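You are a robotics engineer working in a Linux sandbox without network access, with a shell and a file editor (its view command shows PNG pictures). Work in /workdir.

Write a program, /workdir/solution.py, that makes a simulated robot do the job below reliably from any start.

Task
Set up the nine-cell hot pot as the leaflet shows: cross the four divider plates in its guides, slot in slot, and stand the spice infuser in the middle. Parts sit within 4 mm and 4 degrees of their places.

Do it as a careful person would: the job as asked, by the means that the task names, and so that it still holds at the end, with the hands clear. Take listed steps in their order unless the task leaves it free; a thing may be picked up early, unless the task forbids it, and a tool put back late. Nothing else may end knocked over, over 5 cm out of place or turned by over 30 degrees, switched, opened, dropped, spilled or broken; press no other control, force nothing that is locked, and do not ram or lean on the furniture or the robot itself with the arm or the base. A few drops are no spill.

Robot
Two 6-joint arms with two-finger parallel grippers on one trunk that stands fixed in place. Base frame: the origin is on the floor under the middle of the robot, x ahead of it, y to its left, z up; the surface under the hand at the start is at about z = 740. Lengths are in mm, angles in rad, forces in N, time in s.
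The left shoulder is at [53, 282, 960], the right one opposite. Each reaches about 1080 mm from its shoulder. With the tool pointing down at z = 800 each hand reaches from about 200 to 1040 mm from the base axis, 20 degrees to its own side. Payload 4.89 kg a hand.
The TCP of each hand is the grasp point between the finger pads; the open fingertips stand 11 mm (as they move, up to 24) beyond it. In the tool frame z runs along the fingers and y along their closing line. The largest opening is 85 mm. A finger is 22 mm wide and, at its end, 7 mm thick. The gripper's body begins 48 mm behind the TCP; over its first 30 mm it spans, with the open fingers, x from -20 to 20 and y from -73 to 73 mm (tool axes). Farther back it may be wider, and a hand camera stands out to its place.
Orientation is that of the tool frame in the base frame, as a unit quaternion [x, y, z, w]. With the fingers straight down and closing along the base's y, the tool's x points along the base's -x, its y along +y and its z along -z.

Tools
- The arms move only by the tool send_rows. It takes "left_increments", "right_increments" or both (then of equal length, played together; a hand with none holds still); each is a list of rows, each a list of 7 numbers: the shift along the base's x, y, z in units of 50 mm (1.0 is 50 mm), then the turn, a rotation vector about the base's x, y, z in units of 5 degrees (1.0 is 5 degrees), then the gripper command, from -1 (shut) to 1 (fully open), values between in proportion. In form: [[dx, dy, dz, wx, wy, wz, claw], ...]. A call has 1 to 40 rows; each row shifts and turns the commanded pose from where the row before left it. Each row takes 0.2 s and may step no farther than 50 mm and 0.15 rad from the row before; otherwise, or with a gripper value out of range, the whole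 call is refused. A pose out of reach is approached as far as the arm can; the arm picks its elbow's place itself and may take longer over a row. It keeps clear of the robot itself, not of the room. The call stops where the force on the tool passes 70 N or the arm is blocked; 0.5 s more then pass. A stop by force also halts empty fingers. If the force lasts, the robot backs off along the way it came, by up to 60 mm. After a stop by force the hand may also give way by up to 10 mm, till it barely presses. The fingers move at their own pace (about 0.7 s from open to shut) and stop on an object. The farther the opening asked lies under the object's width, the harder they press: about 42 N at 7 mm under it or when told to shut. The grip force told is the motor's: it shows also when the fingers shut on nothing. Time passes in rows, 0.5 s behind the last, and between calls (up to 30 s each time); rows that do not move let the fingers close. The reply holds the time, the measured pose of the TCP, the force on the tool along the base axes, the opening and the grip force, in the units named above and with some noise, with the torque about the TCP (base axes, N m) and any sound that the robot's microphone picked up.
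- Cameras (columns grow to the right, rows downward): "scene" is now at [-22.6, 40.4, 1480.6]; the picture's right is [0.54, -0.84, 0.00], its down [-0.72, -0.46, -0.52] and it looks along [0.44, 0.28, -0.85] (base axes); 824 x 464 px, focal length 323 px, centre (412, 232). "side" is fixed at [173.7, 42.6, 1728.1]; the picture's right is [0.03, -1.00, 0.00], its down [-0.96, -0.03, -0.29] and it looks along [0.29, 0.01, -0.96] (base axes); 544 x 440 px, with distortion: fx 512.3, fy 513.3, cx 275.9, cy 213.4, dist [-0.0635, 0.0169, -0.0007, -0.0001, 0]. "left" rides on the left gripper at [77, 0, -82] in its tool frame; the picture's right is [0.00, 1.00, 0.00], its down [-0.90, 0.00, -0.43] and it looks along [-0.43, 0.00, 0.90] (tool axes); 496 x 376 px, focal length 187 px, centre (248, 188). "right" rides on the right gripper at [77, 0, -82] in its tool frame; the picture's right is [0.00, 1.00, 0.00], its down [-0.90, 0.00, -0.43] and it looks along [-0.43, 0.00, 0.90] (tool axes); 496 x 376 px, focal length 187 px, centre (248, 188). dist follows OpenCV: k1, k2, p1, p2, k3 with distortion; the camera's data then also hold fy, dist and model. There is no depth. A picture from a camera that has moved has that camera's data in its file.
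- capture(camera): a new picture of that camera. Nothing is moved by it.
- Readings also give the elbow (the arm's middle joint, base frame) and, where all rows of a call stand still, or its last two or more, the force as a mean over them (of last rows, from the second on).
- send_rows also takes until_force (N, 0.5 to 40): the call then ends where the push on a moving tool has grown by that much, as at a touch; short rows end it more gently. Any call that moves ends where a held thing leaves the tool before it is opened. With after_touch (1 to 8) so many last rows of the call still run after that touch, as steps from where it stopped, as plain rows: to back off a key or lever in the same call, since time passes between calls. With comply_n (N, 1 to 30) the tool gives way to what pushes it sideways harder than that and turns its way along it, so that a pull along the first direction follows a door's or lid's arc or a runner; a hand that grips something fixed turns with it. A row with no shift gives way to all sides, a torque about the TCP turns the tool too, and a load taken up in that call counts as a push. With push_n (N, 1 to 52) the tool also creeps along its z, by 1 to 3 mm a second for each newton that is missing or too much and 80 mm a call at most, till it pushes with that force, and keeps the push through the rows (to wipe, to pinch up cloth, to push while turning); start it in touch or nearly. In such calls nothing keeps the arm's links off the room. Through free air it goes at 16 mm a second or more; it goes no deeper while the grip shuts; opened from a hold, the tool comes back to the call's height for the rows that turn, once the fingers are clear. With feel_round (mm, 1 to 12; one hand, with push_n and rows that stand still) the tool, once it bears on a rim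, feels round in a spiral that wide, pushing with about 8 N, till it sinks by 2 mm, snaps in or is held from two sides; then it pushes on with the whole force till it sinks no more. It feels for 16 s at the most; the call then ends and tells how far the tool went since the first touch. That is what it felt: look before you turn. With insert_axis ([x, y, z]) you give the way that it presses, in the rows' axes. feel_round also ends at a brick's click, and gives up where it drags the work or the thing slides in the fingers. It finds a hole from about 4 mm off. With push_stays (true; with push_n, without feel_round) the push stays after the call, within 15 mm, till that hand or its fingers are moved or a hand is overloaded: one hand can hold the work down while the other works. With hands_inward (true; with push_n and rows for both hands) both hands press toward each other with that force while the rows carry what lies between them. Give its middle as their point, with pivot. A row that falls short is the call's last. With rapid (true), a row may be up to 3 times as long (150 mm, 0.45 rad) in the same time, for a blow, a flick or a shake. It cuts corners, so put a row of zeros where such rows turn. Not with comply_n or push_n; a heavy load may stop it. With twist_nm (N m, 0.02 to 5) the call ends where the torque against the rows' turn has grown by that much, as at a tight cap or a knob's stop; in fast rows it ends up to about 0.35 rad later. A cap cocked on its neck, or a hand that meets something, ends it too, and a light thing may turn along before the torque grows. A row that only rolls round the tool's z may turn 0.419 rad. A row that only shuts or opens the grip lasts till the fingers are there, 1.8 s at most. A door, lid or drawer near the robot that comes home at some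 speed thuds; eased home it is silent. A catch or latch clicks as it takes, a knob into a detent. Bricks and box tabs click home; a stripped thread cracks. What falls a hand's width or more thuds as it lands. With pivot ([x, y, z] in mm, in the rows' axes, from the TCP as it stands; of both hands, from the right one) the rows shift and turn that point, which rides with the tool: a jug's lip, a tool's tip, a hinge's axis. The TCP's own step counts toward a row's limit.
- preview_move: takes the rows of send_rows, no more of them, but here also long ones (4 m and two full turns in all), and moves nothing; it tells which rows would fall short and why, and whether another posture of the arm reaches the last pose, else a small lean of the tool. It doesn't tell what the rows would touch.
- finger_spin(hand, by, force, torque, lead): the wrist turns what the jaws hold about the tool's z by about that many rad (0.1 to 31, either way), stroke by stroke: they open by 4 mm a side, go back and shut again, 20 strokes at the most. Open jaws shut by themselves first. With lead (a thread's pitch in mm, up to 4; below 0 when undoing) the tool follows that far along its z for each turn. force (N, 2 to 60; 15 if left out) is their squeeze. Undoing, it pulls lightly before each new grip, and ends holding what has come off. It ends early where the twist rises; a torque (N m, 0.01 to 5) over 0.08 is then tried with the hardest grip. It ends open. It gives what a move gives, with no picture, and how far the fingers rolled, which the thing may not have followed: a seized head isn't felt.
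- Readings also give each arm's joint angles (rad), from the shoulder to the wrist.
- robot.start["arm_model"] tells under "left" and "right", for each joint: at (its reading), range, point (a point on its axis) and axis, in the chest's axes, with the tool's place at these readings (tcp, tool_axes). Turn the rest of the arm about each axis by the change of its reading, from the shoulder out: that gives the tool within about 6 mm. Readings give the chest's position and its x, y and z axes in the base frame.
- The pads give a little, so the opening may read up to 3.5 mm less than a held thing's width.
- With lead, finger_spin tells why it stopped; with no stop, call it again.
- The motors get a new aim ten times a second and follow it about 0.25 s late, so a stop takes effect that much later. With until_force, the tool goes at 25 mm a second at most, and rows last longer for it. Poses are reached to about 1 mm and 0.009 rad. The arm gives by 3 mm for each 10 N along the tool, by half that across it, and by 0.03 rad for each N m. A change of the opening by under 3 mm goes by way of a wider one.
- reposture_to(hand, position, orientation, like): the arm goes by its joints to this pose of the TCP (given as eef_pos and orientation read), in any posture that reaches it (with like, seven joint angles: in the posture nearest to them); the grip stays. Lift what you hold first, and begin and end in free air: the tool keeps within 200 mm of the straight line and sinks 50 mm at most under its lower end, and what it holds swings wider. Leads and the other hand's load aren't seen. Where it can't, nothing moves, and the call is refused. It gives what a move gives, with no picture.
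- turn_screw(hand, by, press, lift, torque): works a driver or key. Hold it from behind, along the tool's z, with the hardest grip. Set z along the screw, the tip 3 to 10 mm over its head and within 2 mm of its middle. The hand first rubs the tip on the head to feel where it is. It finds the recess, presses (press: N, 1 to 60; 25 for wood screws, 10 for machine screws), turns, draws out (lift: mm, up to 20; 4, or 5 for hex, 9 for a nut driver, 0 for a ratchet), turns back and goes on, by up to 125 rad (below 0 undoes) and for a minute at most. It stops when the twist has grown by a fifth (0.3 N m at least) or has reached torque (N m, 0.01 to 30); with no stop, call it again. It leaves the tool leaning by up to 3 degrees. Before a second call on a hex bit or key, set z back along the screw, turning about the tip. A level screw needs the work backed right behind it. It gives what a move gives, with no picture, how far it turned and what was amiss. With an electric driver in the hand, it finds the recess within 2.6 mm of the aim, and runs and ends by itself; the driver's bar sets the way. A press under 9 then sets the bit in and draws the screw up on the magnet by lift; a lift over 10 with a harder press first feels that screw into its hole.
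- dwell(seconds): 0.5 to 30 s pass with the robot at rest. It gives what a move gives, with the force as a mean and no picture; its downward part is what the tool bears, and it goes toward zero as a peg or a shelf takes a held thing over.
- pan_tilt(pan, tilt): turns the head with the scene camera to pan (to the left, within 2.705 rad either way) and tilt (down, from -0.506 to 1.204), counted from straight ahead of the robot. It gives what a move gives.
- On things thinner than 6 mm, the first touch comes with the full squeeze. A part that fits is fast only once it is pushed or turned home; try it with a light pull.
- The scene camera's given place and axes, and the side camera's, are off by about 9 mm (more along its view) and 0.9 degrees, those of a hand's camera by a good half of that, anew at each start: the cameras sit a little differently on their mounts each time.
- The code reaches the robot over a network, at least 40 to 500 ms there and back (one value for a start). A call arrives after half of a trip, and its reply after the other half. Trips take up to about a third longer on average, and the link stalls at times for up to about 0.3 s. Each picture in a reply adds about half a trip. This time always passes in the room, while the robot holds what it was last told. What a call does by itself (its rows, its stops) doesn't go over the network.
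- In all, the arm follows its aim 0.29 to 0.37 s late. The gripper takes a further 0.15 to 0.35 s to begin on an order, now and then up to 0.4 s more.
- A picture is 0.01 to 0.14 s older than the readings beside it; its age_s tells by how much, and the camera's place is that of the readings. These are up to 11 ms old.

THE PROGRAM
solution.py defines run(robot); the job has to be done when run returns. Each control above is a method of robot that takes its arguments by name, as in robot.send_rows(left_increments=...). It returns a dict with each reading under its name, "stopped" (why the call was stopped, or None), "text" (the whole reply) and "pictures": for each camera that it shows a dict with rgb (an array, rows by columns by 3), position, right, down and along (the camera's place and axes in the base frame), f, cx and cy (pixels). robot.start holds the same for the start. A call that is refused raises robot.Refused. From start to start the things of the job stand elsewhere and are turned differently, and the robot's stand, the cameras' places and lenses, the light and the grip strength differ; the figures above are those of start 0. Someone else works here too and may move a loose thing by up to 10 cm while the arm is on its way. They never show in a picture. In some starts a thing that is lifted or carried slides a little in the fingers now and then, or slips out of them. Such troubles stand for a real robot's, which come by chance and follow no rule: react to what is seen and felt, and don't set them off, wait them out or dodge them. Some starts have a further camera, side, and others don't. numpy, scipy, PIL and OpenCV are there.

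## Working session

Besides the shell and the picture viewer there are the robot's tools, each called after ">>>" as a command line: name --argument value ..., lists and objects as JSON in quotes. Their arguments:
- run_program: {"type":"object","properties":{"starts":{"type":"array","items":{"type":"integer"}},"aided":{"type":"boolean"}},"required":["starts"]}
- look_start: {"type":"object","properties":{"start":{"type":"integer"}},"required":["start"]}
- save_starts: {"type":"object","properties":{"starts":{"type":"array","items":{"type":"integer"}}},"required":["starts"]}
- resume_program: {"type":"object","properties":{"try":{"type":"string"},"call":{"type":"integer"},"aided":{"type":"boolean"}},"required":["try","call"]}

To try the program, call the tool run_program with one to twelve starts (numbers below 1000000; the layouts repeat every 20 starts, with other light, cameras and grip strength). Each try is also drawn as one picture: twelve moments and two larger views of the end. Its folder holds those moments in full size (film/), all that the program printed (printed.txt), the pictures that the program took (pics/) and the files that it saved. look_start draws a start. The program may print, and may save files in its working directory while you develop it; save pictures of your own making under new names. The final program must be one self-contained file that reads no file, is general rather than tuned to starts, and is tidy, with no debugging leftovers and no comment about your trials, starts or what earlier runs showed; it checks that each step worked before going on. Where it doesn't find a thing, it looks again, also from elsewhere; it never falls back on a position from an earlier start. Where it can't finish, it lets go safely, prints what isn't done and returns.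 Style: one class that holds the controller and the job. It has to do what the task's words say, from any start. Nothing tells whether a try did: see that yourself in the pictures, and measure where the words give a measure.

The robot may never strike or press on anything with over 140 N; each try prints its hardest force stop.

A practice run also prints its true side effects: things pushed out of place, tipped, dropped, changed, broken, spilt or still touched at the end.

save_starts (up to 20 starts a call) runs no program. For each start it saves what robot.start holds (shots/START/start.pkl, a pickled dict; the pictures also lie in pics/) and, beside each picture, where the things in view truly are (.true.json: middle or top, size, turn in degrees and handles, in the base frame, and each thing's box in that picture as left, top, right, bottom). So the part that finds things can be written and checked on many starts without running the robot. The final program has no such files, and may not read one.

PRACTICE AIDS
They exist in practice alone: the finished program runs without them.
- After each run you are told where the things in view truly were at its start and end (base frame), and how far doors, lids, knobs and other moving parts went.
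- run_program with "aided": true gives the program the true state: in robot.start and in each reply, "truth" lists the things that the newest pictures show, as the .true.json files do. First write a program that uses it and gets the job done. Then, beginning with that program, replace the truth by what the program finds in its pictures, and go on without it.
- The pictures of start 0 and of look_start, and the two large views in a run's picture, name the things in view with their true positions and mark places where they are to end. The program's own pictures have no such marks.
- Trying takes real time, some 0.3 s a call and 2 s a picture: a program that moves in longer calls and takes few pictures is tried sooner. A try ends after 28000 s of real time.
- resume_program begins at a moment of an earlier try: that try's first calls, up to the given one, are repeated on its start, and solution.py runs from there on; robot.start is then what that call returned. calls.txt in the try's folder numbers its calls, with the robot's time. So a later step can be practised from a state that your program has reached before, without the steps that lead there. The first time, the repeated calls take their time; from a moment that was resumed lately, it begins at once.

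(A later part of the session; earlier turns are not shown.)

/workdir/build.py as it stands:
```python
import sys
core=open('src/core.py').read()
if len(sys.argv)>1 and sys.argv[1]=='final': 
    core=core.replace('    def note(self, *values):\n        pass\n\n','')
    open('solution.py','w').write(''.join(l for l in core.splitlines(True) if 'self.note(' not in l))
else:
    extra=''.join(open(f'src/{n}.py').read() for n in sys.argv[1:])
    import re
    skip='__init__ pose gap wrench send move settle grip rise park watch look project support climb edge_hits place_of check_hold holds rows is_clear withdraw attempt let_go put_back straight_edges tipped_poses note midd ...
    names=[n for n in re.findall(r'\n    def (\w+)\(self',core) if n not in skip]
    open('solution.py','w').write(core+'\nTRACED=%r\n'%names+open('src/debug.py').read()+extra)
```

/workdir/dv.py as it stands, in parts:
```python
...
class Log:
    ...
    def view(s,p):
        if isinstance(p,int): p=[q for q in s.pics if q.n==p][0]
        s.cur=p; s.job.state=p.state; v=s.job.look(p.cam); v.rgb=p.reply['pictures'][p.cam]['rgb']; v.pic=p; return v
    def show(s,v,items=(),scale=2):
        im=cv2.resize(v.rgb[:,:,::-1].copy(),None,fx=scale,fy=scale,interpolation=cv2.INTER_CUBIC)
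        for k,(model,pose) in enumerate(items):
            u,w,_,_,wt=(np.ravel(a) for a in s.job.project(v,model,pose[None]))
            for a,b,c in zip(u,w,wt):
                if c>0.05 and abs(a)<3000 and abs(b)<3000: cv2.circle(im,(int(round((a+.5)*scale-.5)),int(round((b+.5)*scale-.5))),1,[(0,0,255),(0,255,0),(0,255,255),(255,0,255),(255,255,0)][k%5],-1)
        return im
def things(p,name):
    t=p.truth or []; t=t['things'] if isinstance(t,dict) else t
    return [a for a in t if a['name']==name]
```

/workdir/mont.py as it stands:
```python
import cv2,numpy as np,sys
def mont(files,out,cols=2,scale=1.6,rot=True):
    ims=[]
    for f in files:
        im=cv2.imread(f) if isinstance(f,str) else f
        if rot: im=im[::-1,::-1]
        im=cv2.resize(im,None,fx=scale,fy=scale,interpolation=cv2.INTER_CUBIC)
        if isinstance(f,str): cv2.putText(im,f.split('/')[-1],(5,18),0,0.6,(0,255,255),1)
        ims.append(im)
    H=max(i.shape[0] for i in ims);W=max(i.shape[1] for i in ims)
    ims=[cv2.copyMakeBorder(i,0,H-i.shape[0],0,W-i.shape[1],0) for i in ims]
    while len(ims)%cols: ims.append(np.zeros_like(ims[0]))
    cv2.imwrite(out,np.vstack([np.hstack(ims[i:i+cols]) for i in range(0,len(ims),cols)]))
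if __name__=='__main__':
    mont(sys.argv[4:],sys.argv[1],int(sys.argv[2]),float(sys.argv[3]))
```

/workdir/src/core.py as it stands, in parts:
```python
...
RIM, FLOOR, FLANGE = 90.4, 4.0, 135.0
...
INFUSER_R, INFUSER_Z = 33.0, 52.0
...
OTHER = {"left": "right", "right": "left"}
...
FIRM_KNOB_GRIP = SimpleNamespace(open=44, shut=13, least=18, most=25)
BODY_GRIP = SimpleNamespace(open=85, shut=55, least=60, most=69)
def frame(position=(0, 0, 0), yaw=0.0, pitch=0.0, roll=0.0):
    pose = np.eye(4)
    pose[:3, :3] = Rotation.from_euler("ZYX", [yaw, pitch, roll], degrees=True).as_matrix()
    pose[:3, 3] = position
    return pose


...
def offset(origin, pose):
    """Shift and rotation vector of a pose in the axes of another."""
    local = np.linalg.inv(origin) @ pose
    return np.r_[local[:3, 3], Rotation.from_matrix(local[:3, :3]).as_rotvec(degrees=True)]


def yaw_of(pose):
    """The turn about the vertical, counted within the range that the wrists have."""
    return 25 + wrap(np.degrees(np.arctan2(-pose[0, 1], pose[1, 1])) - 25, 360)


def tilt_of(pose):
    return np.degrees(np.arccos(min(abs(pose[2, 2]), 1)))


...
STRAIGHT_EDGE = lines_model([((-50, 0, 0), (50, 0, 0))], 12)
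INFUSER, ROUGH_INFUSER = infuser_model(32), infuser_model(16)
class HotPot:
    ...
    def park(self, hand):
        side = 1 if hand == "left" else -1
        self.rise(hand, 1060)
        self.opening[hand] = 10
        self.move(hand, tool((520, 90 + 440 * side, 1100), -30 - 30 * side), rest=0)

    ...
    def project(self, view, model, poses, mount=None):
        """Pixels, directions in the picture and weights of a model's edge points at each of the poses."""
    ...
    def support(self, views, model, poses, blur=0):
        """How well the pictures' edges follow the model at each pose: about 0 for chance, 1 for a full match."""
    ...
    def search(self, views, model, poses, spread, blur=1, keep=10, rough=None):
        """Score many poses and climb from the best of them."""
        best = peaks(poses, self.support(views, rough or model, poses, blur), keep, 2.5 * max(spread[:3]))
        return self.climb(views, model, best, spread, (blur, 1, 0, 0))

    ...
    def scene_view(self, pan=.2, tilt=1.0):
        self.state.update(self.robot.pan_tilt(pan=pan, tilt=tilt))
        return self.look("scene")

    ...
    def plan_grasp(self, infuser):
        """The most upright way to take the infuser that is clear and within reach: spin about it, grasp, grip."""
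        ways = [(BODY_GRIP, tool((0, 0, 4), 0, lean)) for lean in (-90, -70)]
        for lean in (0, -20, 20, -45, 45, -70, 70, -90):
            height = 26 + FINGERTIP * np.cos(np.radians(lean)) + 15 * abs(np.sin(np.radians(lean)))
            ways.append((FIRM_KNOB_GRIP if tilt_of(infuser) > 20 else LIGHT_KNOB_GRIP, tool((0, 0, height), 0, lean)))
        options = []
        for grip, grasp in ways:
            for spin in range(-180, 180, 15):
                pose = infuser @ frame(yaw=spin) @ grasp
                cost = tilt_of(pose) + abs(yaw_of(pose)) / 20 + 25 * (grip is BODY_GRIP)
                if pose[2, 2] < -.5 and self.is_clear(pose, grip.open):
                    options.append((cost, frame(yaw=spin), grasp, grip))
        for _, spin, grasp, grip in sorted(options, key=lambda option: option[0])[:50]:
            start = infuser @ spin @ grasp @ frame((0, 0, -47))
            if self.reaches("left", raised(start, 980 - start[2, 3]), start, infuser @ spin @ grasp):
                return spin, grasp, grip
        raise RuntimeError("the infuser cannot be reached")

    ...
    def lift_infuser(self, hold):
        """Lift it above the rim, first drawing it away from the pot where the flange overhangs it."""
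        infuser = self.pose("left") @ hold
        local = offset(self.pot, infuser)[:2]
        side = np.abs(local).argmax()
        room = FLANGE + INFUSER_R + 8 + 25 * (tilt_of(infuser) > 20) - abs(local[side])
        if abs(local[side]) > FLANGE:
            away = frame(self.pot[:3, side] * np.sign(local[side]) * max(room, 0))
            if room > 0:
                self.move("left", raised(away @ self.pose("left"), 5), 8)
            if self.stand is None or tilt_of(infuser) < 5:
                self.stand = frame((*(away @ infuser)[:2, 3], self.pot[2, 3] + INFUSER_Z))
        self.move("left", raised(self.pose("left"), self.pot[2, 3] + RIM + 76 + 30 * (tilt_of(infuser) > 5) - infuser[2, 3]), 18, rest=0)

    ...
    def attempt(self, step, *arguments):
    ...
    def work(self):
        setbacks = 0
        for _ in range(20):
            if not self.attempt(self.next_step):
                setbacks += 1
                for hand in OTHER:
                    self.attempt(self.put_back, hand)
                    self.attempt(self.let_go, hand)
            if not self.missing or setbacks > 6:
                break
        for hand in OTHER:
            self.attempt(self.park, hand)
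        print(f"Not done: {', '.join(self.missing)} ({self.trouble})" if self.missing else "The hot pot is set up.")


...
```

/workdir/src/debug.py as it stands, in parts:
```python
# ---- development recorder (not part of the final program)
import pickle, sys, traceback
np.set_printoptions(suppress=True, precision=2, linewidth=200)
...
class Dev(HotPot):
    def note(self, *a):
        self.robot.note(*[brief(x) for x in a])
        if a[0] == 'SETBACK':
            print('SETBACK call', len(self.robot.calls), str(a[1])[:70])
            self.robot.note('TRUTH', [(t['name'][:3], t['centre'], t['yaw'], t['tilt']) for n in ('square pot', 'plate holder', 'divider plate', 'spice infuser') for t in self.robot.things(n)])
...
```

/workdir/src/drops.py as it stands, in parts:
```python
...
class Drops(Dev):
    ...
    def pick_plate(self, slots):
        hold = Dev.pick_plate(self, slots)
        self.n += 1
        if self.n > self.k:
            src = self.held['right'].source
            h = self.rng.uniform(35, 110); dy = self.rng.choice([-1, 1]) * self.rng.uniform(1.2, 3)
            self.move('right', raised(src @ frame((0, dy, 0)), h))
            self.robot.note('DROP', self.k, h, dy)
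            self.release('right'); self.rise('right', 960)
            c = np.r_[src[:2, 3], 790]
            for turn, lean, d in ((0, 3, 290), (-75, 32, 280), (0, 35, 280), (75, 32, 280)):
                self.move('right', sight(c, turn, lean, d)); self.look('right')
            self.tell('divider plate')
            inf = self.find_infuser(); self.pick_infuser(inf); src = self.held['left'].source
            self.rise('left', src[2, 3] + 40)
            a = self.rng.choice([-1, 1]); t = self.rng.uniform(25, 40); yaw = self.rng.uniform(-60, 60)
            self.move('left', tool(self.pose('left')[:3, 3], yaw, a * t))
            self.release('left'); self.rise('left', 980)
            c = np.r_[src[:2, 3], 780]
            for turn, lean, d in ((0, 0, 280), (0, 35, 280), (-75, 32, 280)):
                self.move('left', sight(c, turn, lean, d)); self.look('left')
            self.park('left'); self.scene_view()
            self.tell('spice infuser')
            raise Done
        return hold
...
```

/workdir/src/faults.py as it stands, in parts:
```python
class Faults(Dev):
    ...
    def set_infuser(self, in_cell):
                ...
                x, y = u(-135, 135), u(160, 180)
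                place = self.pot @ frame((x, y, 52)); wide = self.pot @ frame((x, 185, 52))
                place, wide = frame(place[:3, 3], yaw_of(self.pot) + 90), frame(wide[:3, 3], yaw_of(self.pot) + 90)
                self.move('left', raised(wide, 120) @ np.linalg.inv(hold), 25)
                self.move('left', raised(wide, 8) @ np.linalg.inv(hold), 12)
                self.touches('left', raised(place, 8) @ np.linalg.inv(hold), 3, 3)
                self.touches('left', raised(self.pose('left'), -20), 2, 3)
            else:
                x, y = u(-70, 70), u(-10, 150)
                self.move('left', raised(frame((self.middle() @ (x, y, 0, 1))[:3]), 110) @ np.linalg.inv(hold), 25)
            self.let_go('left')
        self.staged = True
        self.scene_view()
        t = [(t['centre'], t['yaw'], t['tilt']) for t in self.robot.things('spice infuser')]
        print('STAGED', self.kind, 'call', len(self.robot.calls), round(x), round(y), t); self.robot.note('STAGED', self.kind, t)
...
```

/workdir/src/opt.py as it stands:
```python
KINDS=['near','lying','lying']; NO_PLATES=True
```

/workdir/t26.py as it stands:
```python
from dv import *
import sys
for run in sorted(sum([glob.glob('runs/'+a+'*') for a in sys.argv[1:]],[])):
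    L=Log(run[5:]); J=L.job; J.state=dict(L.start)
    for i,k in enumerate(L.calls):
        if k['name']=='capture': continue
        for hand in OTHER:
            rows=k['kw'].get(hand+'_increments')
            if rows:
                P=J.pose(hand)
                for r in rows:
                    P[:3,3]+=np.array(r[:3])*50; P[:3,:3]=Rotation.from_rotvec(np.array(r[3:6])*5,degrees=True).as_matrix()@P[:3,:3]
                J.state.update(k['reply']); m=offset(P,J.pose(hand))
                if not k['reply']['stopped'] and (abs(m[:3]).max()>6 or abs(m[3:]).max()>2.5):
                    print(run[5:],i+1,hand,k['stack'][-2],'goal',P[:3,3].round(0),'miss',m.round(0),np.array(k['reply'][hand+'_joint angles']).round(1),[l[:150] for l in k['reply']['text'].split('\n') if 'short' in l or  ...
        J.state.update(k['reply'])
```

View /workdir/tmp/a.png

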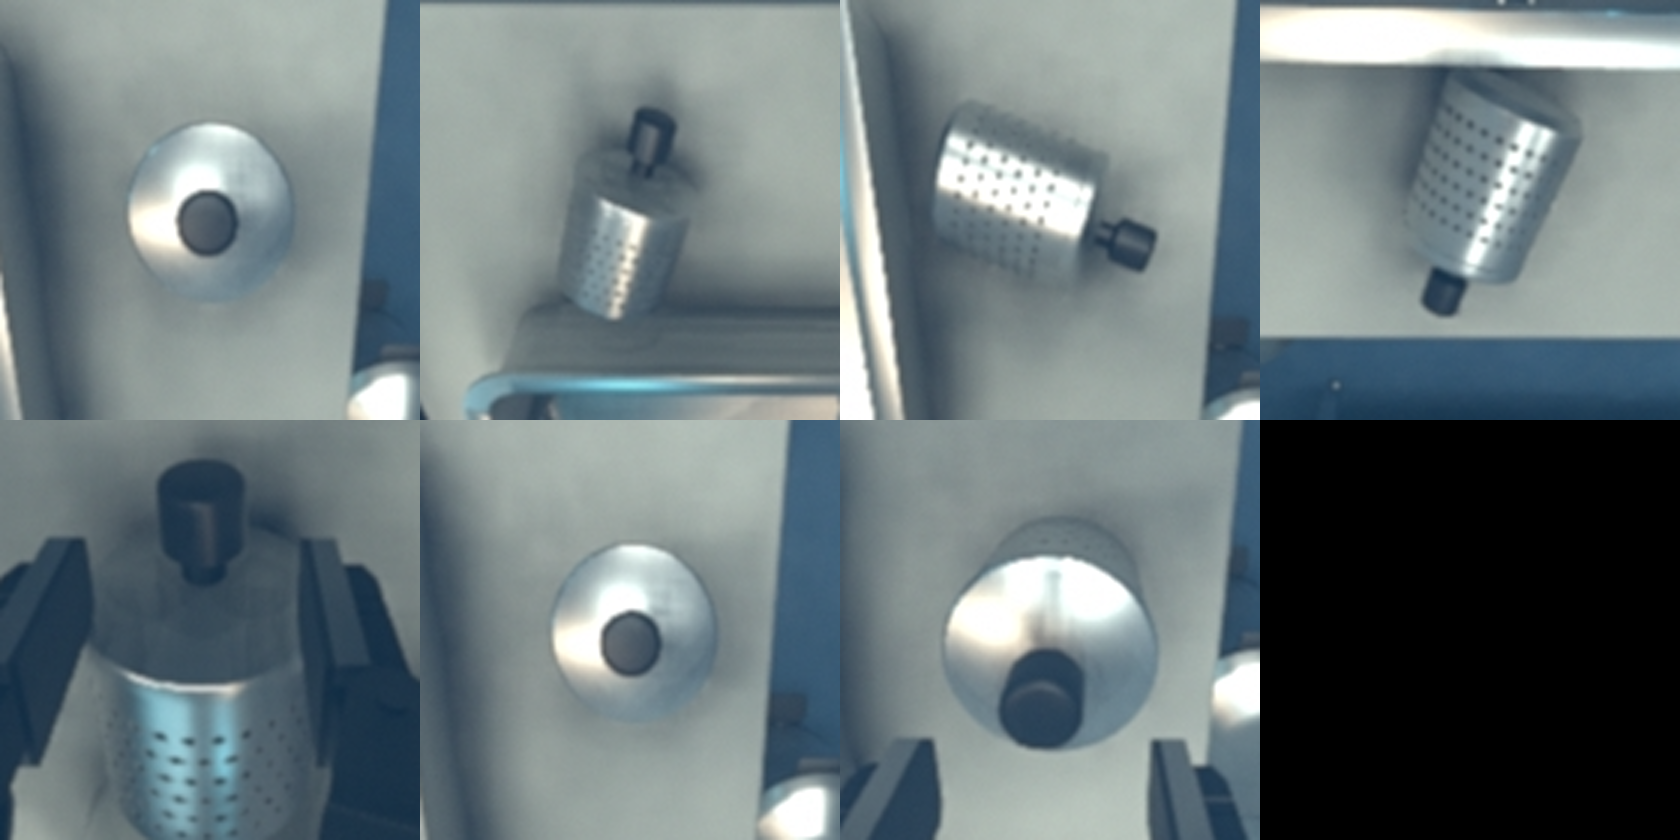

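```bash
cd /workdir && f(){ awk -v a=$2 -v b=$3 '$1>=a && $1<=b' runs/017_start$1/notes.txt | grep -v -E "is_seated|pic |RAISE|track_pot|overview|TRUTH|standing_inf" | cut -c1-170 | uniq -c -f2 | cut -c6-; }; echo == 6; f 6 56 108; echo == 8; f 8 54 80; echo == 9; f 9 49 76; echo == 1; f 1 182 240; python t26.py 017 | cut -c1-260 | head -20
```

```text
== 6
 1  56 120.1 STAGED lying [([541.0, 407.0, 773.0], -24.0, 89)]
 1  56 120.1 attempt>next_step None
 1  72 158.9 tipped_infuser>search (P[746.9 226.7 773.9  44.2  88.2   0.1] [0.49 0.49 0.49 0.48])
 1  72 158.9 find_infuser>tipped_infuser None
 1  78 180.1 tipped_infuser>search (P[599.5 253.3 810.8   3.9  60.3   0.6] [0.45 0.44 0.44 0.44])
 1  78 180.1 find_infuser>tipped_infuser None
 1  84 208.5 tipped_infuser>search (P[ 730.9  -51.1  768.5   96.2   86.5 -178.7] [0.49 0.48 0.48 0.45])
 1  84 208.5 find_infuser>tipped_infuser None
 1  84 208.5 SETBACK the infuser was not found
 1 102 249.4 tipped_infuser>search (P[740.4 233.9 770.8  46.7  86.    3.4] [0.51 0.49 0.48 0.48])
 1 102 249.4 tipped_infuser>refine (P[740.4 234.4 769.4  46.8  86.1   5.3] 0.43)
 1 102 249.4 find_infuser>tipped_infuser P[740.4 234.4 769.4  46.8  86.1   5.3]
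 1 102 249.4 set_infuser>find_infuser P[740.4 234.4 769.4  46.8  86.1   5.3]
 1 103 249.4 plan_grasp>reaches True
 1 103 249.4 pick_infuser>plan_grasp (P[   0.    0.    0. -180.    0.    0.] P[  0.   0.  41.   0. -90.   0.] ns)
 1 106 265.3 tipped_infuser>search (P[ 750.4  240.4  772.1 -146.    81.3  177.6] [0.23 0.22 0.21 0.16])
 1 106 265.3 pick_infuser>tipped_infuser None
 1 106 265.3 SETBACK the infuser is no longer where it was seen
== 8
 1  75 166.2 tipped_infuser>search (P[488.8 360.1 773.5  18.9  86.4  -4.4] [0.81 0.65 0.51 0.51])
 1  75 166.2 tipped_infuser>refine (P[489.2 359.9 773.   19.   86.3  -3.8] 0.69)
 1  75 166.2 find_infuser>tipped_infuser P[489.2 359.9 773.   19.   86.3  -3.8]
 1  75 166.2 set_infuser>find_infuser P[489.2 359.9 773.   19.   86.3  -3.8]
 1  76 166.2 set_infuser>reaches False
 1  77 178.5 STOP ['next_step', 'set_infuser', 'move'] stopped in row 31 (left hand): the arm was blocked; the commanded pose is now the measured one
 1  77 178.5 SETBACK the left arm stopped: stopped in row 31 (left hand): the arm was blocked; the commanded pose is now the measured one
 1  79 181.1 STOP ['let_go', 'withdraw', 'move'] stopped in row 4 (left hand): the arm was blocked (hand on something outside); the commanded pose is now the measured on
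 1  79 181.1 SETBACK the left arm stopped: stopped in row 4 (left hand): the arm was blocked (hand on something outside); the commanded pose is now the measured one
== 9
 1  68 154.7 tipped_infuser>search (P[ 420.5  358.9  774.  -167.    89.6   -2.3] [0.56 0.49 0.49 0.47])
 1  68 154.7 tipped_infuser>refine (P[ 420.3  358.7  774.  -165.7   89.2   -2.4] 0.44)
 1  68 154.7 find_infuser>tipped_infuser P[ 420.3  358.7  774.  -165.7   89.2   -2.4]
 1  68 154.7 set_infuser>find_infuser P[ 420.3  358.7  774.  -165.7   89.2   -2.4]
 1  71 167.4 take>touches False
 1  75 172.8 SETBACK the left hand did not arrive
== 1
 1 182 481.0 STAGED lying [([512.0, 357.0, 773.0], -50.0, 89)]
 1 182 481.0 attempt>next_step None
 1 198 526.8 tipped_infuser>search (P[ 729.3   41.3  774.2 -117.8   74.9   -3.2] [0.49 0.48 0.46 0.42])
 1 198 526.8 tipped_infuser>refine (P[ 728.9   40.7  774.  -117.4   73.1   -3.7] 0.47)
 1 198 526.8 find_infuser>tipped_infuser P[ 728.9   40.7  774.  -117.4   73.1   -3.7]
 1 198 526.8 set_infuser>find_infuser P[ 728.9   40.7  774.  -117.4   73.1   -3.7]
 1 199 526.8 plan_grasp>reaches True
 1 199 526.8 pick_infuser>plan_grasp (P[   0.    0.    0. -180.    0.    0.] P[  0.    0.   48.3 180.  -70.  180. ] ns)
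 1 202 540.5 tipped_infuser>search (P[ 734.8   43.2  780.5 -118.    74.3    7.1] [0.32 0.29 0.28])
 1 202 540.5 pick_infuser>tipped_infuser None
 1 202 540.5 SETBACK the infuser is no longer where it was seen
 1 222 593.6 tipped_infuser>search (P[508.9 359.  772.3  42.9  89.5   6.1] [0.47 0.47 0.45 0.43])
 1 222 593.6 tipped_infuser>refine (P[512.6 357.3 772.5  41.   87.4  -2.4] 0.61)
 1 222 593.6 find_infuser>tipped_infuser P[512.6 357.3 772.5  41.   87.4  -2.4]
 1 222 593.6 set_infuser>find_infuser P[512.6 357.3 772.5  41.   87.4  -2.4]
 1 223 593.6 plan_grasp>reaches True
 1 223 593.6 pick_infuser>plan_grasp (P[   0.    0.    0. -180.    0.    0.] P[  0.   0.  41.   0. -90.   0.] ns)
 1 226 611.8 tipped_infuser>search (P[515.8 357.9 769.1  46.3  78.    1.2] [0.58 0.54 0.54 0.48])
 1 226 611.8 tipped_infuser>refine (P[513.9 357.  767.9  46.6  79.3   2.7] 0.45)
 1 226 611.8 pick_infuser>tipped_infuser P[513.9 357.  767.9  46.6  79.3   2.7]
 1 228 617.5 take>touches False
 1 230 621.5 pick_infuser>take P[-41.  -0.   0.  -0.  90.   0.]
 1 230 621.5 set_infuser>pick_infuser P[-41.  -0.   0.  -0.  90.   0.]
 1 232 626.9 set_infuser>lift_infuser None
 1 236 646.4 stand_infuser>touches TrueTraceback (most recent call last):
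  File "/workdir/t26.py", line 15, in <module>
    print(run[5:],i+1,hand,k['stack'][-2],'goal',P[:3,3].round(0),'miss',m.round(0),np.array(k['reply'][hand+'_joint angles']).round(1),[l[:150] for l in k['reply']['text'].split('\n') if 'short' in l or 'reach' in l])
                                                                                             ~~~~~~~~~~^^^^^^^^^^^^^^^^^^^^^^
KeyError: 'left_joint angles'
```

```bash
cd /workdir && cat > t32.py <<'E'
from dv import *
ims=[]
for run,ns in (('017_start6',None),('017_start1',None),('017_start9',None)):
    L=Log(run); J=L.job
    ps=[p for p in L.pics if p.tag.endswith('find_infuser') and p.cam=='left' and things(p,'spice infuser') and things(p,'spice infuser')[0]['tilt']>60]
    if run.endswith('1'): ps=[p for p in ps if p.n>190]
    ps=ps[:3]; views=[L.view(p) for p in ps]; t=things(ps[0],'spice infuser')[0]
    poses=np.array([frame(t['centre'],y,90) for y in range(0,360,3)])
    f,s=J.search(views,INFUSER,poses,(1,1,1,1,1,0))
    print(run,t['centre'],f[0][:3,3],s[0],[J.support([v],INFUSER,f[:1])[0].round(2) for v in views])
    for v in views:
        im=L.show(v,[(INFUSER,f[0])],3); u,w,*_=J.project(v,STRAIGHT_EDGE,f[:1]); u,w=int(u.mean()*3),int(w.mean()*3)
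        ims.append(cv2.copyMakeBorder(im,200,200,200,200,0)[w:w+400,u:u+400])
cv2.imwrite('tmp/a.png',np.vstack([np.hstack(ims[i:i+3]) for i in range(0,len(ims),3)]))
E
python t32.py
```

```text
017_start6 [541.0, 407.0, 773.0] [540.87 406.19 773.27] 0.5769430372067096 [np.float64(0.55), np.float64(0.49), np.float64(0.63)]
017_start1 [512.0, 357.0, 773.0] [512.71 357.22 772.57] 0.6301204693187284 [np.float64(0.5), np.float64(0.58), np.float64(0.77)]
017_start9 [423.0, 343.0, 773.0] [423.33 344.7  774.4 ] 0.6998313205430573 [np.float64(0.67), np.float64(0.72), np.float64(0.67)]
```

View /workdir/tmp/a.png

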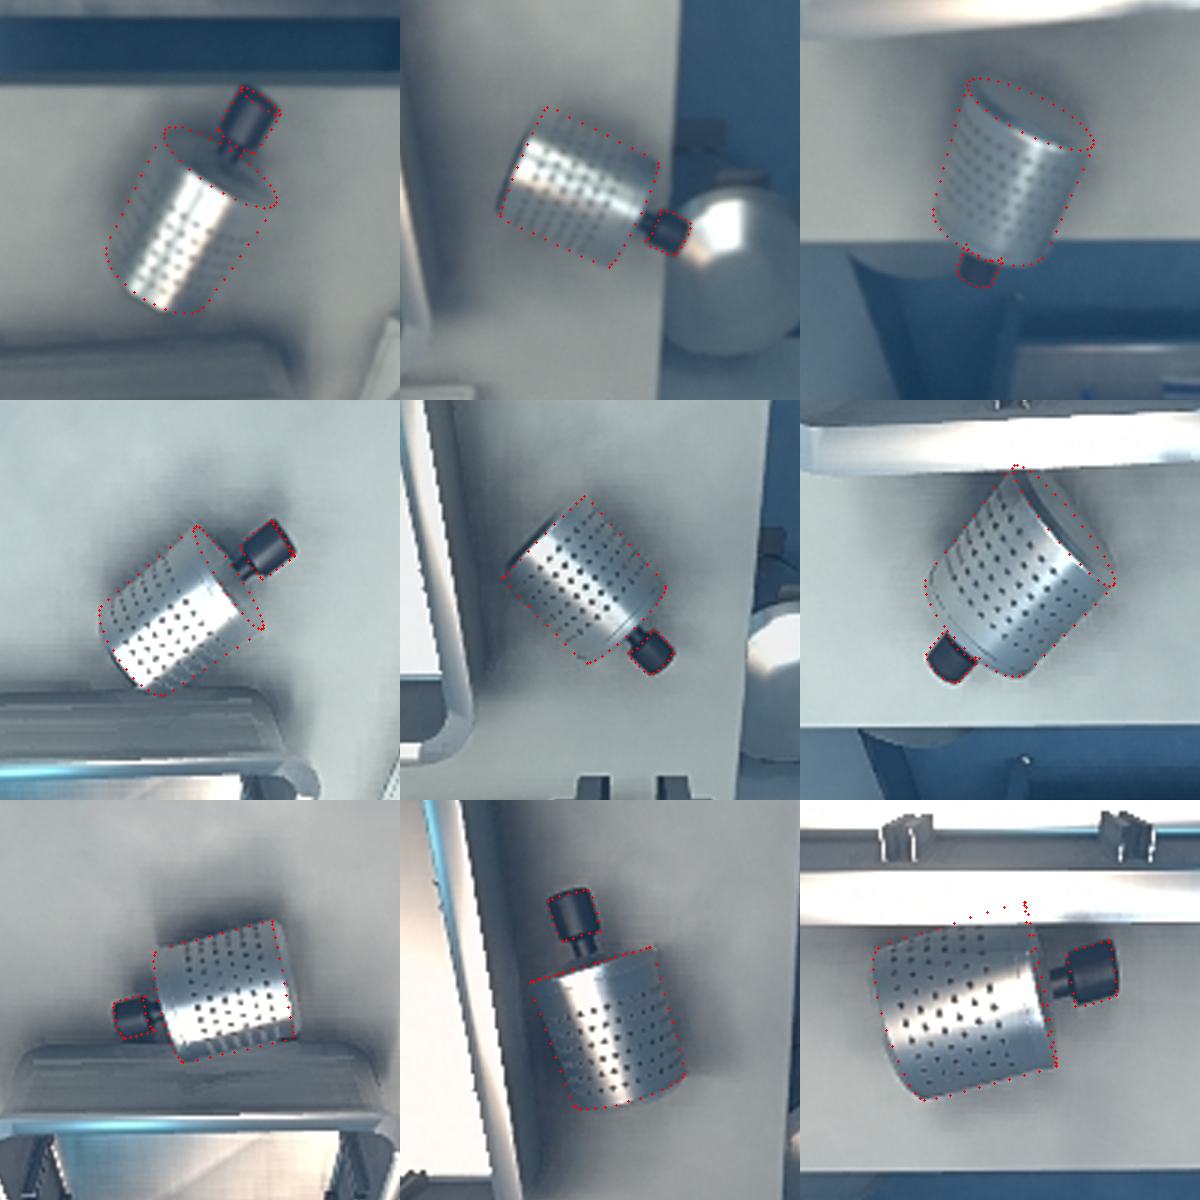

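```bash
cd /workdir && python - <<'E'
s=open('src/core.py').read()
s=s.replace('''                    self.attempt(self.let_go, hand)
            if not''','''                    self.attempt(self.let_go, hand)
                for hand in OTHER:
                    self.attempt(self.park, hand)
            if not''')
s=s.replace("cost = tilt_of(pose) + abs(yaw_of(pose)) / 20 + 25 * (grip is BODY_GRIP)","cost = tilt_of(pose) + abs(yaw_of(pose)) / 20 + 40 * (grip is FIRM_KNOB_GRIP)")
s=s.replace("room = FLANGE + INFUSER_R + 8 + 25 * (tilt_of(infuser) > 20) - abs(local[side])","room = FLANGE + INFUSER_R + 30 - abs(local[side])")
open('src/core.py','w').write(s)
f=open('src/faults.py').read()
f=f.replace("x, y = u(-70, 70), u(-10, 150)","x, y = offset(self.pot, inf)[:2] * u(.08, .62)")
f=f.replace("        self.scene_view()\n","        self.park('left'); self.scene_view()\n")
open('src/faults.py','w').write(f)
d=open('src/debug.py').read()
d=d.replace("import pickle, sys, traceback","import pickle, sys, traceback, warnings\nwarnings.filterwarnings('ignore', message='Gimbal')").replace("str(a[1])[:70]","str(a[1])[:40]+'~'+str(a[1])[52:85]")
open('src/debug.py','w').write(d)
E
echo "KINDS=['grid']; NO_PLATES=False" > src/opt.py; python build.py faults opt && python -c "import solution"
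```

```text
(no output)
```

>>> run_program --starts '[0,2,5,6,7,10,11,13,14,15]' --aided true

```text
start 0: the program ran to its end; ended at 1316 s after 601 calls; force stops 0; side effects: none; picture: runs/018_start0/film.png
truly, at the start (base frame, mm): square pot middle [419.0, 160.0, 785.0], turned -91.0 degrees; divider plate middle [422.0, -37.0, 792.0], turned -4.0 degrees; divider plate middle [419.0, -73.0, 792.0], turned -4.0 degrees; divider plate middle [416.0, -109.0, 792.0], turned -4.0 degrees; divider plate middle [414.0, -145.0, 792.0], turned -4.0 degrees; spice infuser middle [375.0, 374.0, 792.0], turned -179.0 degrees; leaflet middle [729.0, 117.0, 873.0], turned -76.0 degrees; test key middle [442.0, -490.0, 811.0], slid to -0.0 (shut 0.0, open 3.0); plate holder middle [418.0, -89.0, 758.0], turned -94.0 degrees; leaflet middle [785.0, -520.0, 873.0], turned -90.0 degrees
truly, at the end (base frame, mm): square pot middle [419.0, 160.0, 785.0], turned -91.0 degrees; divider plate middle [420.0, 199.0, 784.0], turned -1.0 degrees; divider plate middle [419.0, 119.0, 784.0], turned -1.0 degrees; divider plate middle [380.0, 160.0, 784.0], turned 89.0 degrees; divider plate middle [460.0, 159.0, 784.0], turned 89.0 degrees; spice infuser middle [417.0, 160.0, 796.0], turned 156.0 degrees; test key middle [442.0, -490.0, 811.0], slid to -0.0 (shut 0.0, open 3.0); leaflet middle [785.0, -520.0, 873.0], turned -90.0 degrees; plate holder middle [418.0, -91.0, 758.0], turned -95.0 degrees; blue lane button middle [471.0, -644.0, 764.0], turned -90.0 degrees
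truly, parts that move: test key slides from 0 (shut) to 3 (open) mm: -0 at the start, -0 to -0 on the way, -0 at the end
STAGED grid call 336 -5 20 [([415.0, 147.0, 843.0], -177.0, 48)]
SETBACK call 352 the infuser cannot be reached~
SETBACK call 383 the infuser is no longer where it was se~
SETBACK call 416 the infuser is no longer where it was se~
SETBACK call 449 the infuser is no longer where it was se~
SETBACK call 478 the infuser cannot be reached~
SETBACK call 509 the infuser is no longer where it was se~
The hot pot is set up.

start 2: the program ran to its end; ended at 770 s after 479 calls; force stops 0; side effects: none; picture: runs/018_start2/film.png
truly, at the start (base frame, mm): square pot middle [381.0, 155.0, 785.0], turned -92.0 degrees; divider plate middle [327.0, -43.0, 792.0], turned 7.0 degrees; divider plate middle [331.0, -78.0, 792.0], turned 7.0 degrees; divider plate middle [336.0, -114.0, 792.0], turned 7.0 degrees; divider plate middle [340.0, -150.0, 792.0], turned 7.0 degrees; spice infuser middle [437.0, 361.0, 792.0], turned -154.0 degrees; leaflet middle [724.0, 147.0, 873.0], turned -99.0 degrees; test key middle [442.0, -490.0, 811.0], slid to -0.0 (shut 0.0, open 3.0); plate holder middle [333.0, -95.0, 758.0], turned -83.0 degrees
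truly, at the end (base frame, mm): square pot middle [381.0, 155.0, 785.0], turned -92.0 degrees; divider plate middle [382.0, 194.0, 784.0], turned -2.0 degrees; divider plate middle [380.0, 114.0, 784.0], turned -2.0 degrees; divider plate middle [341.0, 156.0, 784.0], turned 88.0 degrees; divider plate middle [421.0, 153.0, 784.0], turned 88.0 degrees; spice infuser middle [387.0, 245.0, 846.0], turned -171.0 degrees; test key middle [442.0, -490.0, 811.0], slid to -0.0 (shut 0.0, open 3.0); leaflet middle [785.0, -520.0, 873.0], turned -90.0 degrees; blue lane button middle [471.0, -644.0, 764.0], turned -90.0 degrees
truly, parts that move: test key slides from 0 (shut) to 3 (open) mm: -0 at the start, -0 to -0 on the way, -0 at the end
STAGED grid call 330 12 50 [([387.0, 245.0, 846.0], -171.0, 47)]
SETBACK call 346 the infuser cannot be reached~
SETBACK call 367 the infuser cannot be reached~
SETBACK call 388 the infuser cannot be reached~
SETBACK call 409 the infuser cannot be reached~
SETBACK call 430 the infuser cannot be reached~
SETBACK call 451 the infuser cannot be reached~
SETBACK call 472 the infuser cannot be reached~
Not done: the infuser (the infuser cannot be reached)

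start 5: the program ran to its end; ended at 585 s after 364 calls; force stops 0; side effects: none; picture: runs/018_start5/film.png
truly, at the start (base frame, mm): square pot middle [419.0, 59.0, 785.0], turned -87.0 degrees; divider plate middle [484.0, -149.0, 792.0], turned 12.0 degrees; divider plate middle [491.0, -185.0, 792.0], turned 12.0 degrees; divider plate middle [499.0, -220.0, 792.0], turned 12.0 degrees; divider plate middle [506.0, -255.0, 792.0], turned 12.0 degrees; spice infuser middle [346.0, 297.0, 792.0], turned 72.0 degrees; leaflet middle [796.0, 55.0, 873.0], turned -97.0 degrees; test key middle [492.0, -590.0, 811.0], slid to -0.0 (shut 0.0, open 3.0); leaflet middle [835.0, -620.0, 873.0], turned -90.0 degrees; plate holder middle [495.0, -201.0, 758.0], turned -78.0 degrees; blue lane button middle [521.0, -744.0, 764.0], turned -90.0 degrees
truly, at the end (base frame, mm): 
truly, parts that move: test key slides from 0 (shut) to 3 (open) mm: -0 at the start, -0 to -0 on the way, -0 at the end
STAGED grid call 324 -37 141 []
The hot pot is set up.

start 6: the program ran to its end; ended at 994 s after 547 calls; force stops 0; side effects: none; picture: runs/018_start6/film.png
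truly, at the start (base frame, mm): square pot middle [495.0, 179.0, 785.0], turned -86.0 degrees; divider plate middle [544.0, -57.0, 792.0], turned -30.0 degrees; divider plate middle [526.0, -88.0, 792.0], turned -30.0 degrees; divider plate middle [508.0, -119.0, 792.0], turned -30.0 degrees; divider plate middle [489.0, -150.0, 792.0], turned -30.0 degrees; spice infuser middle [494.0, 382.0, 792.0], turned 160.0 degrees; plate holder middle [517.0, -102.0, 758.0], turned -120.0 degrees; leaflet middle [781.0, 114.0, 873.0], turned -88.0 degrees; test key middle [492.0, -490.0, 811.0], slid to -0.0 (shut 0.0, open 3.0)
truly, at the end (base frame, mm): square pot middle [495.0, 179.0, 785.0], turned -86.0 degrees; divider plate middle [498.0, 138.0, 784.0], turned 4.0 degrees; divider plate middle [492.0, 219.0, 784.0], turned 4.0 degrees; divider plate middle [455.0, 175.0, 784.0], turned 94.0 degrees; divider plate middle [534.0, 181.0, 784.0], turned 94.0 degrees; spice infuser middle [500.0, 165.0, 823.0], turned 176.0 degrees; test key middle [492.0, -490.0, 811.0], slid to -0.0 (shut 0.0, open 3.0); plate holder middle [516.0, -104.0, 758.0], turned -121.0 degrees; blue lane button middle [521.0, -644.0, 764.0], turned -90.0 degrees; leaflet middle [835.0, -520.0, 873.0], turned -90.0 degrees
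truly, parts that move: test key slides from 0 (shut) to 3 (open) mm: -0 at the start, -0 to -0 on the way, -0 at the end
STAGED grid call 332 2 35 [([500.0, 165.0, 823.0], 176.0, 75)]
SETBACK call 358 the infuser is no longer where it was se~
SETBACK call 385 the infuser is no longer where it was se~
SETBACK call 412 the infuser is no longer where it was se~
SETBACK call 439 the infuser is no longer where it was se~
SETBACK call 472 the infuser is no longer where it was se~
SETBACK call 499 the infuser is no longer where it was se~
SETBACK call 538 the infuser is no longer where it was se~
Not done: the infuser (the infuser is no longer where it was seen)

start 7: the program ran to its end; ended at 689 s after 383 calls; force stops 0; side effects: none; picture: runs/018_start7/film.png
truly, at the start (base frame, mm): square pot middle [417.0, 111.0, 785.0], turned -87.0 degrees; divider plate middle [418.0, -113.0, 792.0], turned -13.0 degrees; divider plate middle [410.0, -149.0, 792.0], turned -13.0 degrees; divider plate middle [403.0, -184.0, 792.0], turned -13.0 degrees; divider plate middle [395.0, -219.0, 792.0], turned -13.0 degrees; spice infuser middle [324.0, 312.0, 792.0], turned 109.0 degrees; leaflet middle [714.0, 51.0, 873.0], turned -83.0 degrees; plate holder middle [407.0, -165.0, 758.0], turned -103.0 degrees; test key middle [442.0, -540.0, 811.0], slid to -0.0 (shut 0.0, open 3.0)
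truly, at the end (base frame, mm): 
truly, parts that move: test key slides from 0 (shut) to 3 (open) mm: -0 at the start, -0 to -0 on the way, -0 at the end
STAGED grid call 336 -25 65 [([415.0, 197.0, 796.0], 110.0, 0)]
The hot pot is set up.

start 10: the program ran to its end; ended at 717 s after 522 calls; force stops 0; side effects: none; picture: runs/018_start10/film.png
truly, at the start (base frame, mm): square pot middle [402.0, 160.0, 785.0], turned -86.0 degrees; divider plate middle [391.0, -45.0, 792.0], turned -9.0 degrees; divider plate middle [386.0, -80.0, 792.0], turned -9.0 degrees; divider plate middle [380.0, -116.0, 792.0], turned -9.0 degrees; divider plate middle [375.0, -151.0, 792.0], turned -9.0 degrees; spice infuser middle [346.0, 383.0, 792.0], turned -77.0 degrees; leaflet middle [744.0, 192.0, 873.0], turned -94.0 degrees; plate holder middle [383.0, -97.0, 758.0], turned -99.0 degrees; test key middle [442.0, -490.0, 811.0], slid to -0.0 (shut 0.0, open 3.0); leaflet middle [785.0, -520.0, 873.0], turned -90.0 degrees
truly, at the end (base frame, mm): square pot middle [402.0, 160.0, 785.0], turned -86.0 degrees; divider plate middle [400.0, 201.0, 784.0], turned 4.0 degrees; divider plate middle [405.0, 121.0, 784.0], turned 4.0 degrees; divider plate middle [362.0, 158.0, 784.0], turned 94.0 degrees; divider plate middle [442.0, 163.0, 784.0], turned 94.0 degrees; spice infuser middle [310.0, 241.0, 796.0], turned -64.0 degrees; test key middle [442.0, -490.0, 811.0], slid to -0.0 (shut 0.0, open 3.0); leaflet middle [785.0, -520.0, 873.0], turned -90.0 degrees; blue lane button middle [471.0, -644.0, 764.0], turned -90.0 degrees
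truly, parts that move: test key slides from 0 (shut) to 3 (open) mm: -0 at the start, -0 to -0 on the way, -0 at the end
SETBACK call 309 the infuser is no longer where it was se~
STAGED grid call 372 -67 98 [([310.0, 241.0, 796.0], -64.0, 0)]
SETBACK call 392 the infuser cannot be reached~
SETBACK call 415 the infuser cannot be reached~
SETBACK call 440 the infuser cannot be reached~
SETBACK call 465 the infuser cannot be reached~
SETBACK call 490 the infuser cannot be reached~
SETBACK call 515 the infuser cannot be reached~
Not done: the infuser (the infuser cannot be reached)

start 11: the program ran to its end; ended at 900 s after 530 calls; force stops 0; side effects: none; picture: runs/018_start11/film.png
truly, at the start (base frame, mm): square pot middle [403.0, 174.0, 785.0], turned 91.0 degrees; divider plate middle [524.0, -100.0, 792.0], turned -19.0 degrees; divider plate middle [512.0, -134.0, 792.0], turned -19.0 degrees; divider plate middle [501.0, -168.0, 792.0], turned -19.0 degrees; divider plate middle [489.0, -203.0, 792.0], turned -19.0 degrees; spice infuser middle [377.0, 367.0, 792.0], turned 80.0 degrees; plate holder middle [507.0, -150.0, 758.0], turned -109.0 degrees; leaflet middle [778.0, 153.0, 873.0], turned -89.0 degrees
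truly, at the end (base frame, mm): square pot middle [403.0, 174.0, 785.0], turned 91.0 degrees; divider plate middle [403.0, 214.0, 784.0], turned 1.0 degrees; divider plate middle [404.0, 134.0, 784.0], turned 1.0 degrees; divider plate middle [363.0, 172.0, 784.0], turned 91.0 degrees; divider plate middle [443.0, 174.0, 784.0], turned 91.0 degrees; spice infuser middle [402.0, 175.0, 796.0], turned 41.0 degrees; test key middle [492.0, -540.0, 811.0], slid to -0.0 (shut 0.0, open 3.0); plate holder middle [507.0, -151.0, 758.0], turned -109.0 degrees
truly, parts that move: test key slides from 0 (shut) to 3 (open) mm: -0 at the start, -0 to -0 on the way, -0 at the end
STAGED grid call 327 -14 118 [([399.0, 238.0, 846.0], 64.0, 48)]
SETBACK call 352 the infuser is no longer where it was se~
SETBACK call 385 the infuser is no longer where it was se~
SETBACK call 412 the infuser is no longer where it was se~
SETBACK call 439 the infuser is no longer where it was se~
The hot pot is set up.

start 13: the program ran to its end; ended at 1148 s after 561 calls; force stops 0; side effects: none; picture: runs/018_start13/film.png
truly, at the start (base frame, mm): square pot middle [438.0, 258.0, 785.0], turned -90.0 degrees; divider plate middle [476.0, 51.0, 792.0], turned -4.0 degrees; divider plate middle [473.0, 15.0, 792.0], turned -4.0 degrees; divider plate middle [470.0, -21.0, 792.0], turned -4.0 degrees; divider plate middle [467.0, -57.0, 792.0], turned -4.0 degrees; spice infuser middle [380.0, 476.0, 792.0], turned 166.0 degrees; plate holder middle [472.0, -2.0, 758.0], turned -94.0 degrees; test key middle [492.0, -390.0, 811.0], slid to -0.0 (shut 0.0, open 3.0); leaflet middle [731.0, 124.0, 873.0], turned -83.0 degrees
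truly, at the end (base frame, mm): square pot middle [439.0, 261.0, 785.0], turned -89.0 degrees; divider plate middle [438.0, 301.0, 784.0], turned 1.0 degrees; divider plate middle [440.0, 220.0, 784.0], turned 1.0 degrees; divider plate middle [399.0, 260.0, 784.0], turned 91.0 degrees; divider plate middle [479.0, 261.0, 784.0], turned 91.0 degrees; spice infuser middle [409.0, 365.0, 880.0], turned 166.0 degrees; test key middle [492.0, -390.0, 811.0], slid to -0.0 (shut 0.0, open 3.0); blue lane button middle [521.0, -544.0, 764.0], turned -90.0 degrees; button holder middle [446.0, -570.0, 752.0], turned -90.0 degrees; leaflet middle [835.0, -420.0, 873.0], turned -90.0 degrees
truly, parts that move: test key slides from 0 (shut) to 3 (open) mm: -0 at the start, -0 to -0 on the way, -0 at the end
STAGED grid call 333 -30 116 [([409.0, 363.0, 880.0], 166.0, 12)]
SETBACK call 353 the infuser is no longer where it was se~
SETBACK call 386 the infuser is no longer where it was se~
SETBACK call 415 the infuser cannot be reached~
SETBACK call 451 the left hand does not hold the part~
SETBACK call 486 the infuser is no longer where it was se~
SETBACK call 519 the infuser is no longer where it was se~
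SETBACK call 552 the infuser is no longer where it was se~
Not done: the infuser (the infuser is no longer where it was seen)

start 14: the program ran to its end; ended at 973 s after 537 calls; force stops 0; side effects: none; picture: runs/018_start14/film.png
truly, at the start (base frame, mm): square pot middle [382.0, 243.0, 785.0], turned -95.0 degrees; divider plate middle [347.0, 0.0, 792.0], turned -16.0 degrees; divider plate middle [337.0, -35.0, 792.0], turned -16.0 degrees; divider plate middle [327.0, -69.0, 792.0], turned -16.0 degrees; divider plate middle [318.0, -104.0, 792.0], turned -16.0 degrees; spice infuser middle [476.0, 446.0, 792.0], turned 97.0 degrees; plate holder middle [333.0, -51.0, 758.0], turned -106.0 degrees; leaflet middle [679.0, 159.0, 873.0], turned -95.0 degrees; test key middle [442.0, -440.0, 811.0], slid to -0.0 (shut 0.0, open 3.0)
truly, at the end (base frame, mm): 
truly, parts that move: test key slides from 0 (shut) to 3 (open) mm: -0 at the start, -0 to -0 on the way, -0 at the end
STAGED grid call 335 46 127 [([425.0, 370.0, 882.0], 99.0, 0)]
SETBACK call 355 the infuser is no longer where it was se~
SETBACK call 391 the infuser is no longer where it was se~
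SETBACK call 418 the infuser is no longer where it was se~
SETBACK call 445 the infuser is no longer where it was se~
SETBACK call 472 the infuser is no longer where it was se~
SETBACK call 495 the infuser cannot be reached~
SETBACK call 528 the infuser is no longer where it was se~
Not done: the infuser (the infuser is no longer where it was seen)

start 15: the program ran to its end; ended at 852 s after 519 calls; force stops 0; side effects: none; picture: runs/018_start15/film.png
truly, at the start (base frame, mm): square pot middle [387.0, 189.0, 785.0], turned 172.0 degrees; divider plate middle [477.0, -43.0, 792.0], turned 3.0 degrees; divider plate middle [478.0, -79.0, 792.0], turned 3.0 degrees; divider plate middle [480.0, -115.0, 792.0], turned 3.0 degrees; divider plate middle [482.0, -151.0, 792.0], turned 3.0 degrees; spice infuser middle [384.0, 403.0, 792.0], turned -71.0 degrees; leaflet middle [726.0, 157.0, 873.0], turned -92.0 degrees; plate holder middle [479.0, -96.0, 758.0], turned -87.0 degrees; test key middle [442.0, -490.0, 811.0], slid to -0.0 (shut 0.0, open 3.0)
truly, at the end (base frame, mm): square pot middle [387.0, 189.0, 785.0], turned 172.0 degrees; divider plate middle [393.0, 228.0, 784.0], turned -8.0 degrees; divider plate middle [381.0, 149.0, 784.0], turned -8.0 degrees; divider plate middle [347.0, 194.0, 784.0], turned 82.0 degrees; divider plate middle [427.0, 182.0, 784.0], turned 82.0 degrees; spice infuser middle [412.0, 261.0, 823.0], turned -90.0 degrees; test key middle [442.0, -490.0, 811.0], slid to -0.0 (shut 0.0, open 3.0); leaflet middle [785.0, -520.0, 873.0], turned -90.0 degrees; plate holder middle [479.0, -96.0, 758.0], turned -87.0 degrees; blue lane button middle [471.0, -644.0, 764.0], turned -90.0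 degrees
truly, parts that move: test key slides from 0 (shut) to 3 (open) mm: -0 at the start, -0 to -0 on the way, -0 at the end
STAGED grid call 353 -13 78 [([412.0, 261.0, 823.0], -90.0, 75)]
SETBACK call 369 the infuser cannot be reached~
SETBACK call 400 the infuser is no longer where it was se~
SETBACK call 422 the infuser cannot be reached~
SETBACK call 447 the infuser is no longer where it was se~
SETBACK call 470 the infuser cannot be reached~
SETBACK call 491 the infuser cannot be reached~
SETBACK call 512 the infuser cannot be reached~
Not done: the infuser (the infuser cannot be reached)
```

```bash
cd /workdir && cat > t33.py <<'E'
from dv import *
ims=[]
for s in (0,2,6,15,11,13,14,5):
    run=f'018_start{s}'; L=Log(run); J=L.job
    n0=[i for i,c in enumerate(L.calls) if c['name']=='pan_tilt'][2]
    ps=[p for p in L.pics if p.n>n0 and p.cam!='scene'][:2]
    for p in ps:
        v=L.view(p); u,w,*_=J.project(v,STRAIGHT_EDGE,(p.pot@frame((0,40,80)))[None]); u,w=int(u.mean()),int(w.mean())
        im=cv2.copyMakeBorder(v.rgb[:,:,::-1].copy(),200,200,200,200,0)[w+200-100:w+200+100,u+200-100:u+200+100]
        im=cv2.resize(im,(360,360),interpolation=cv2.INTER_CUBIC); cv2.putText(im,str(s),(4,20),0,.7,(0,0,255),2); ims.append(im)
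cv2.imwrite('tmp/a.png',np.vstack([np.hstack(ims[i:i+4]) for i in range(0,len(ims),4)]))
E
python t33.py
```

```text
(no output)
```

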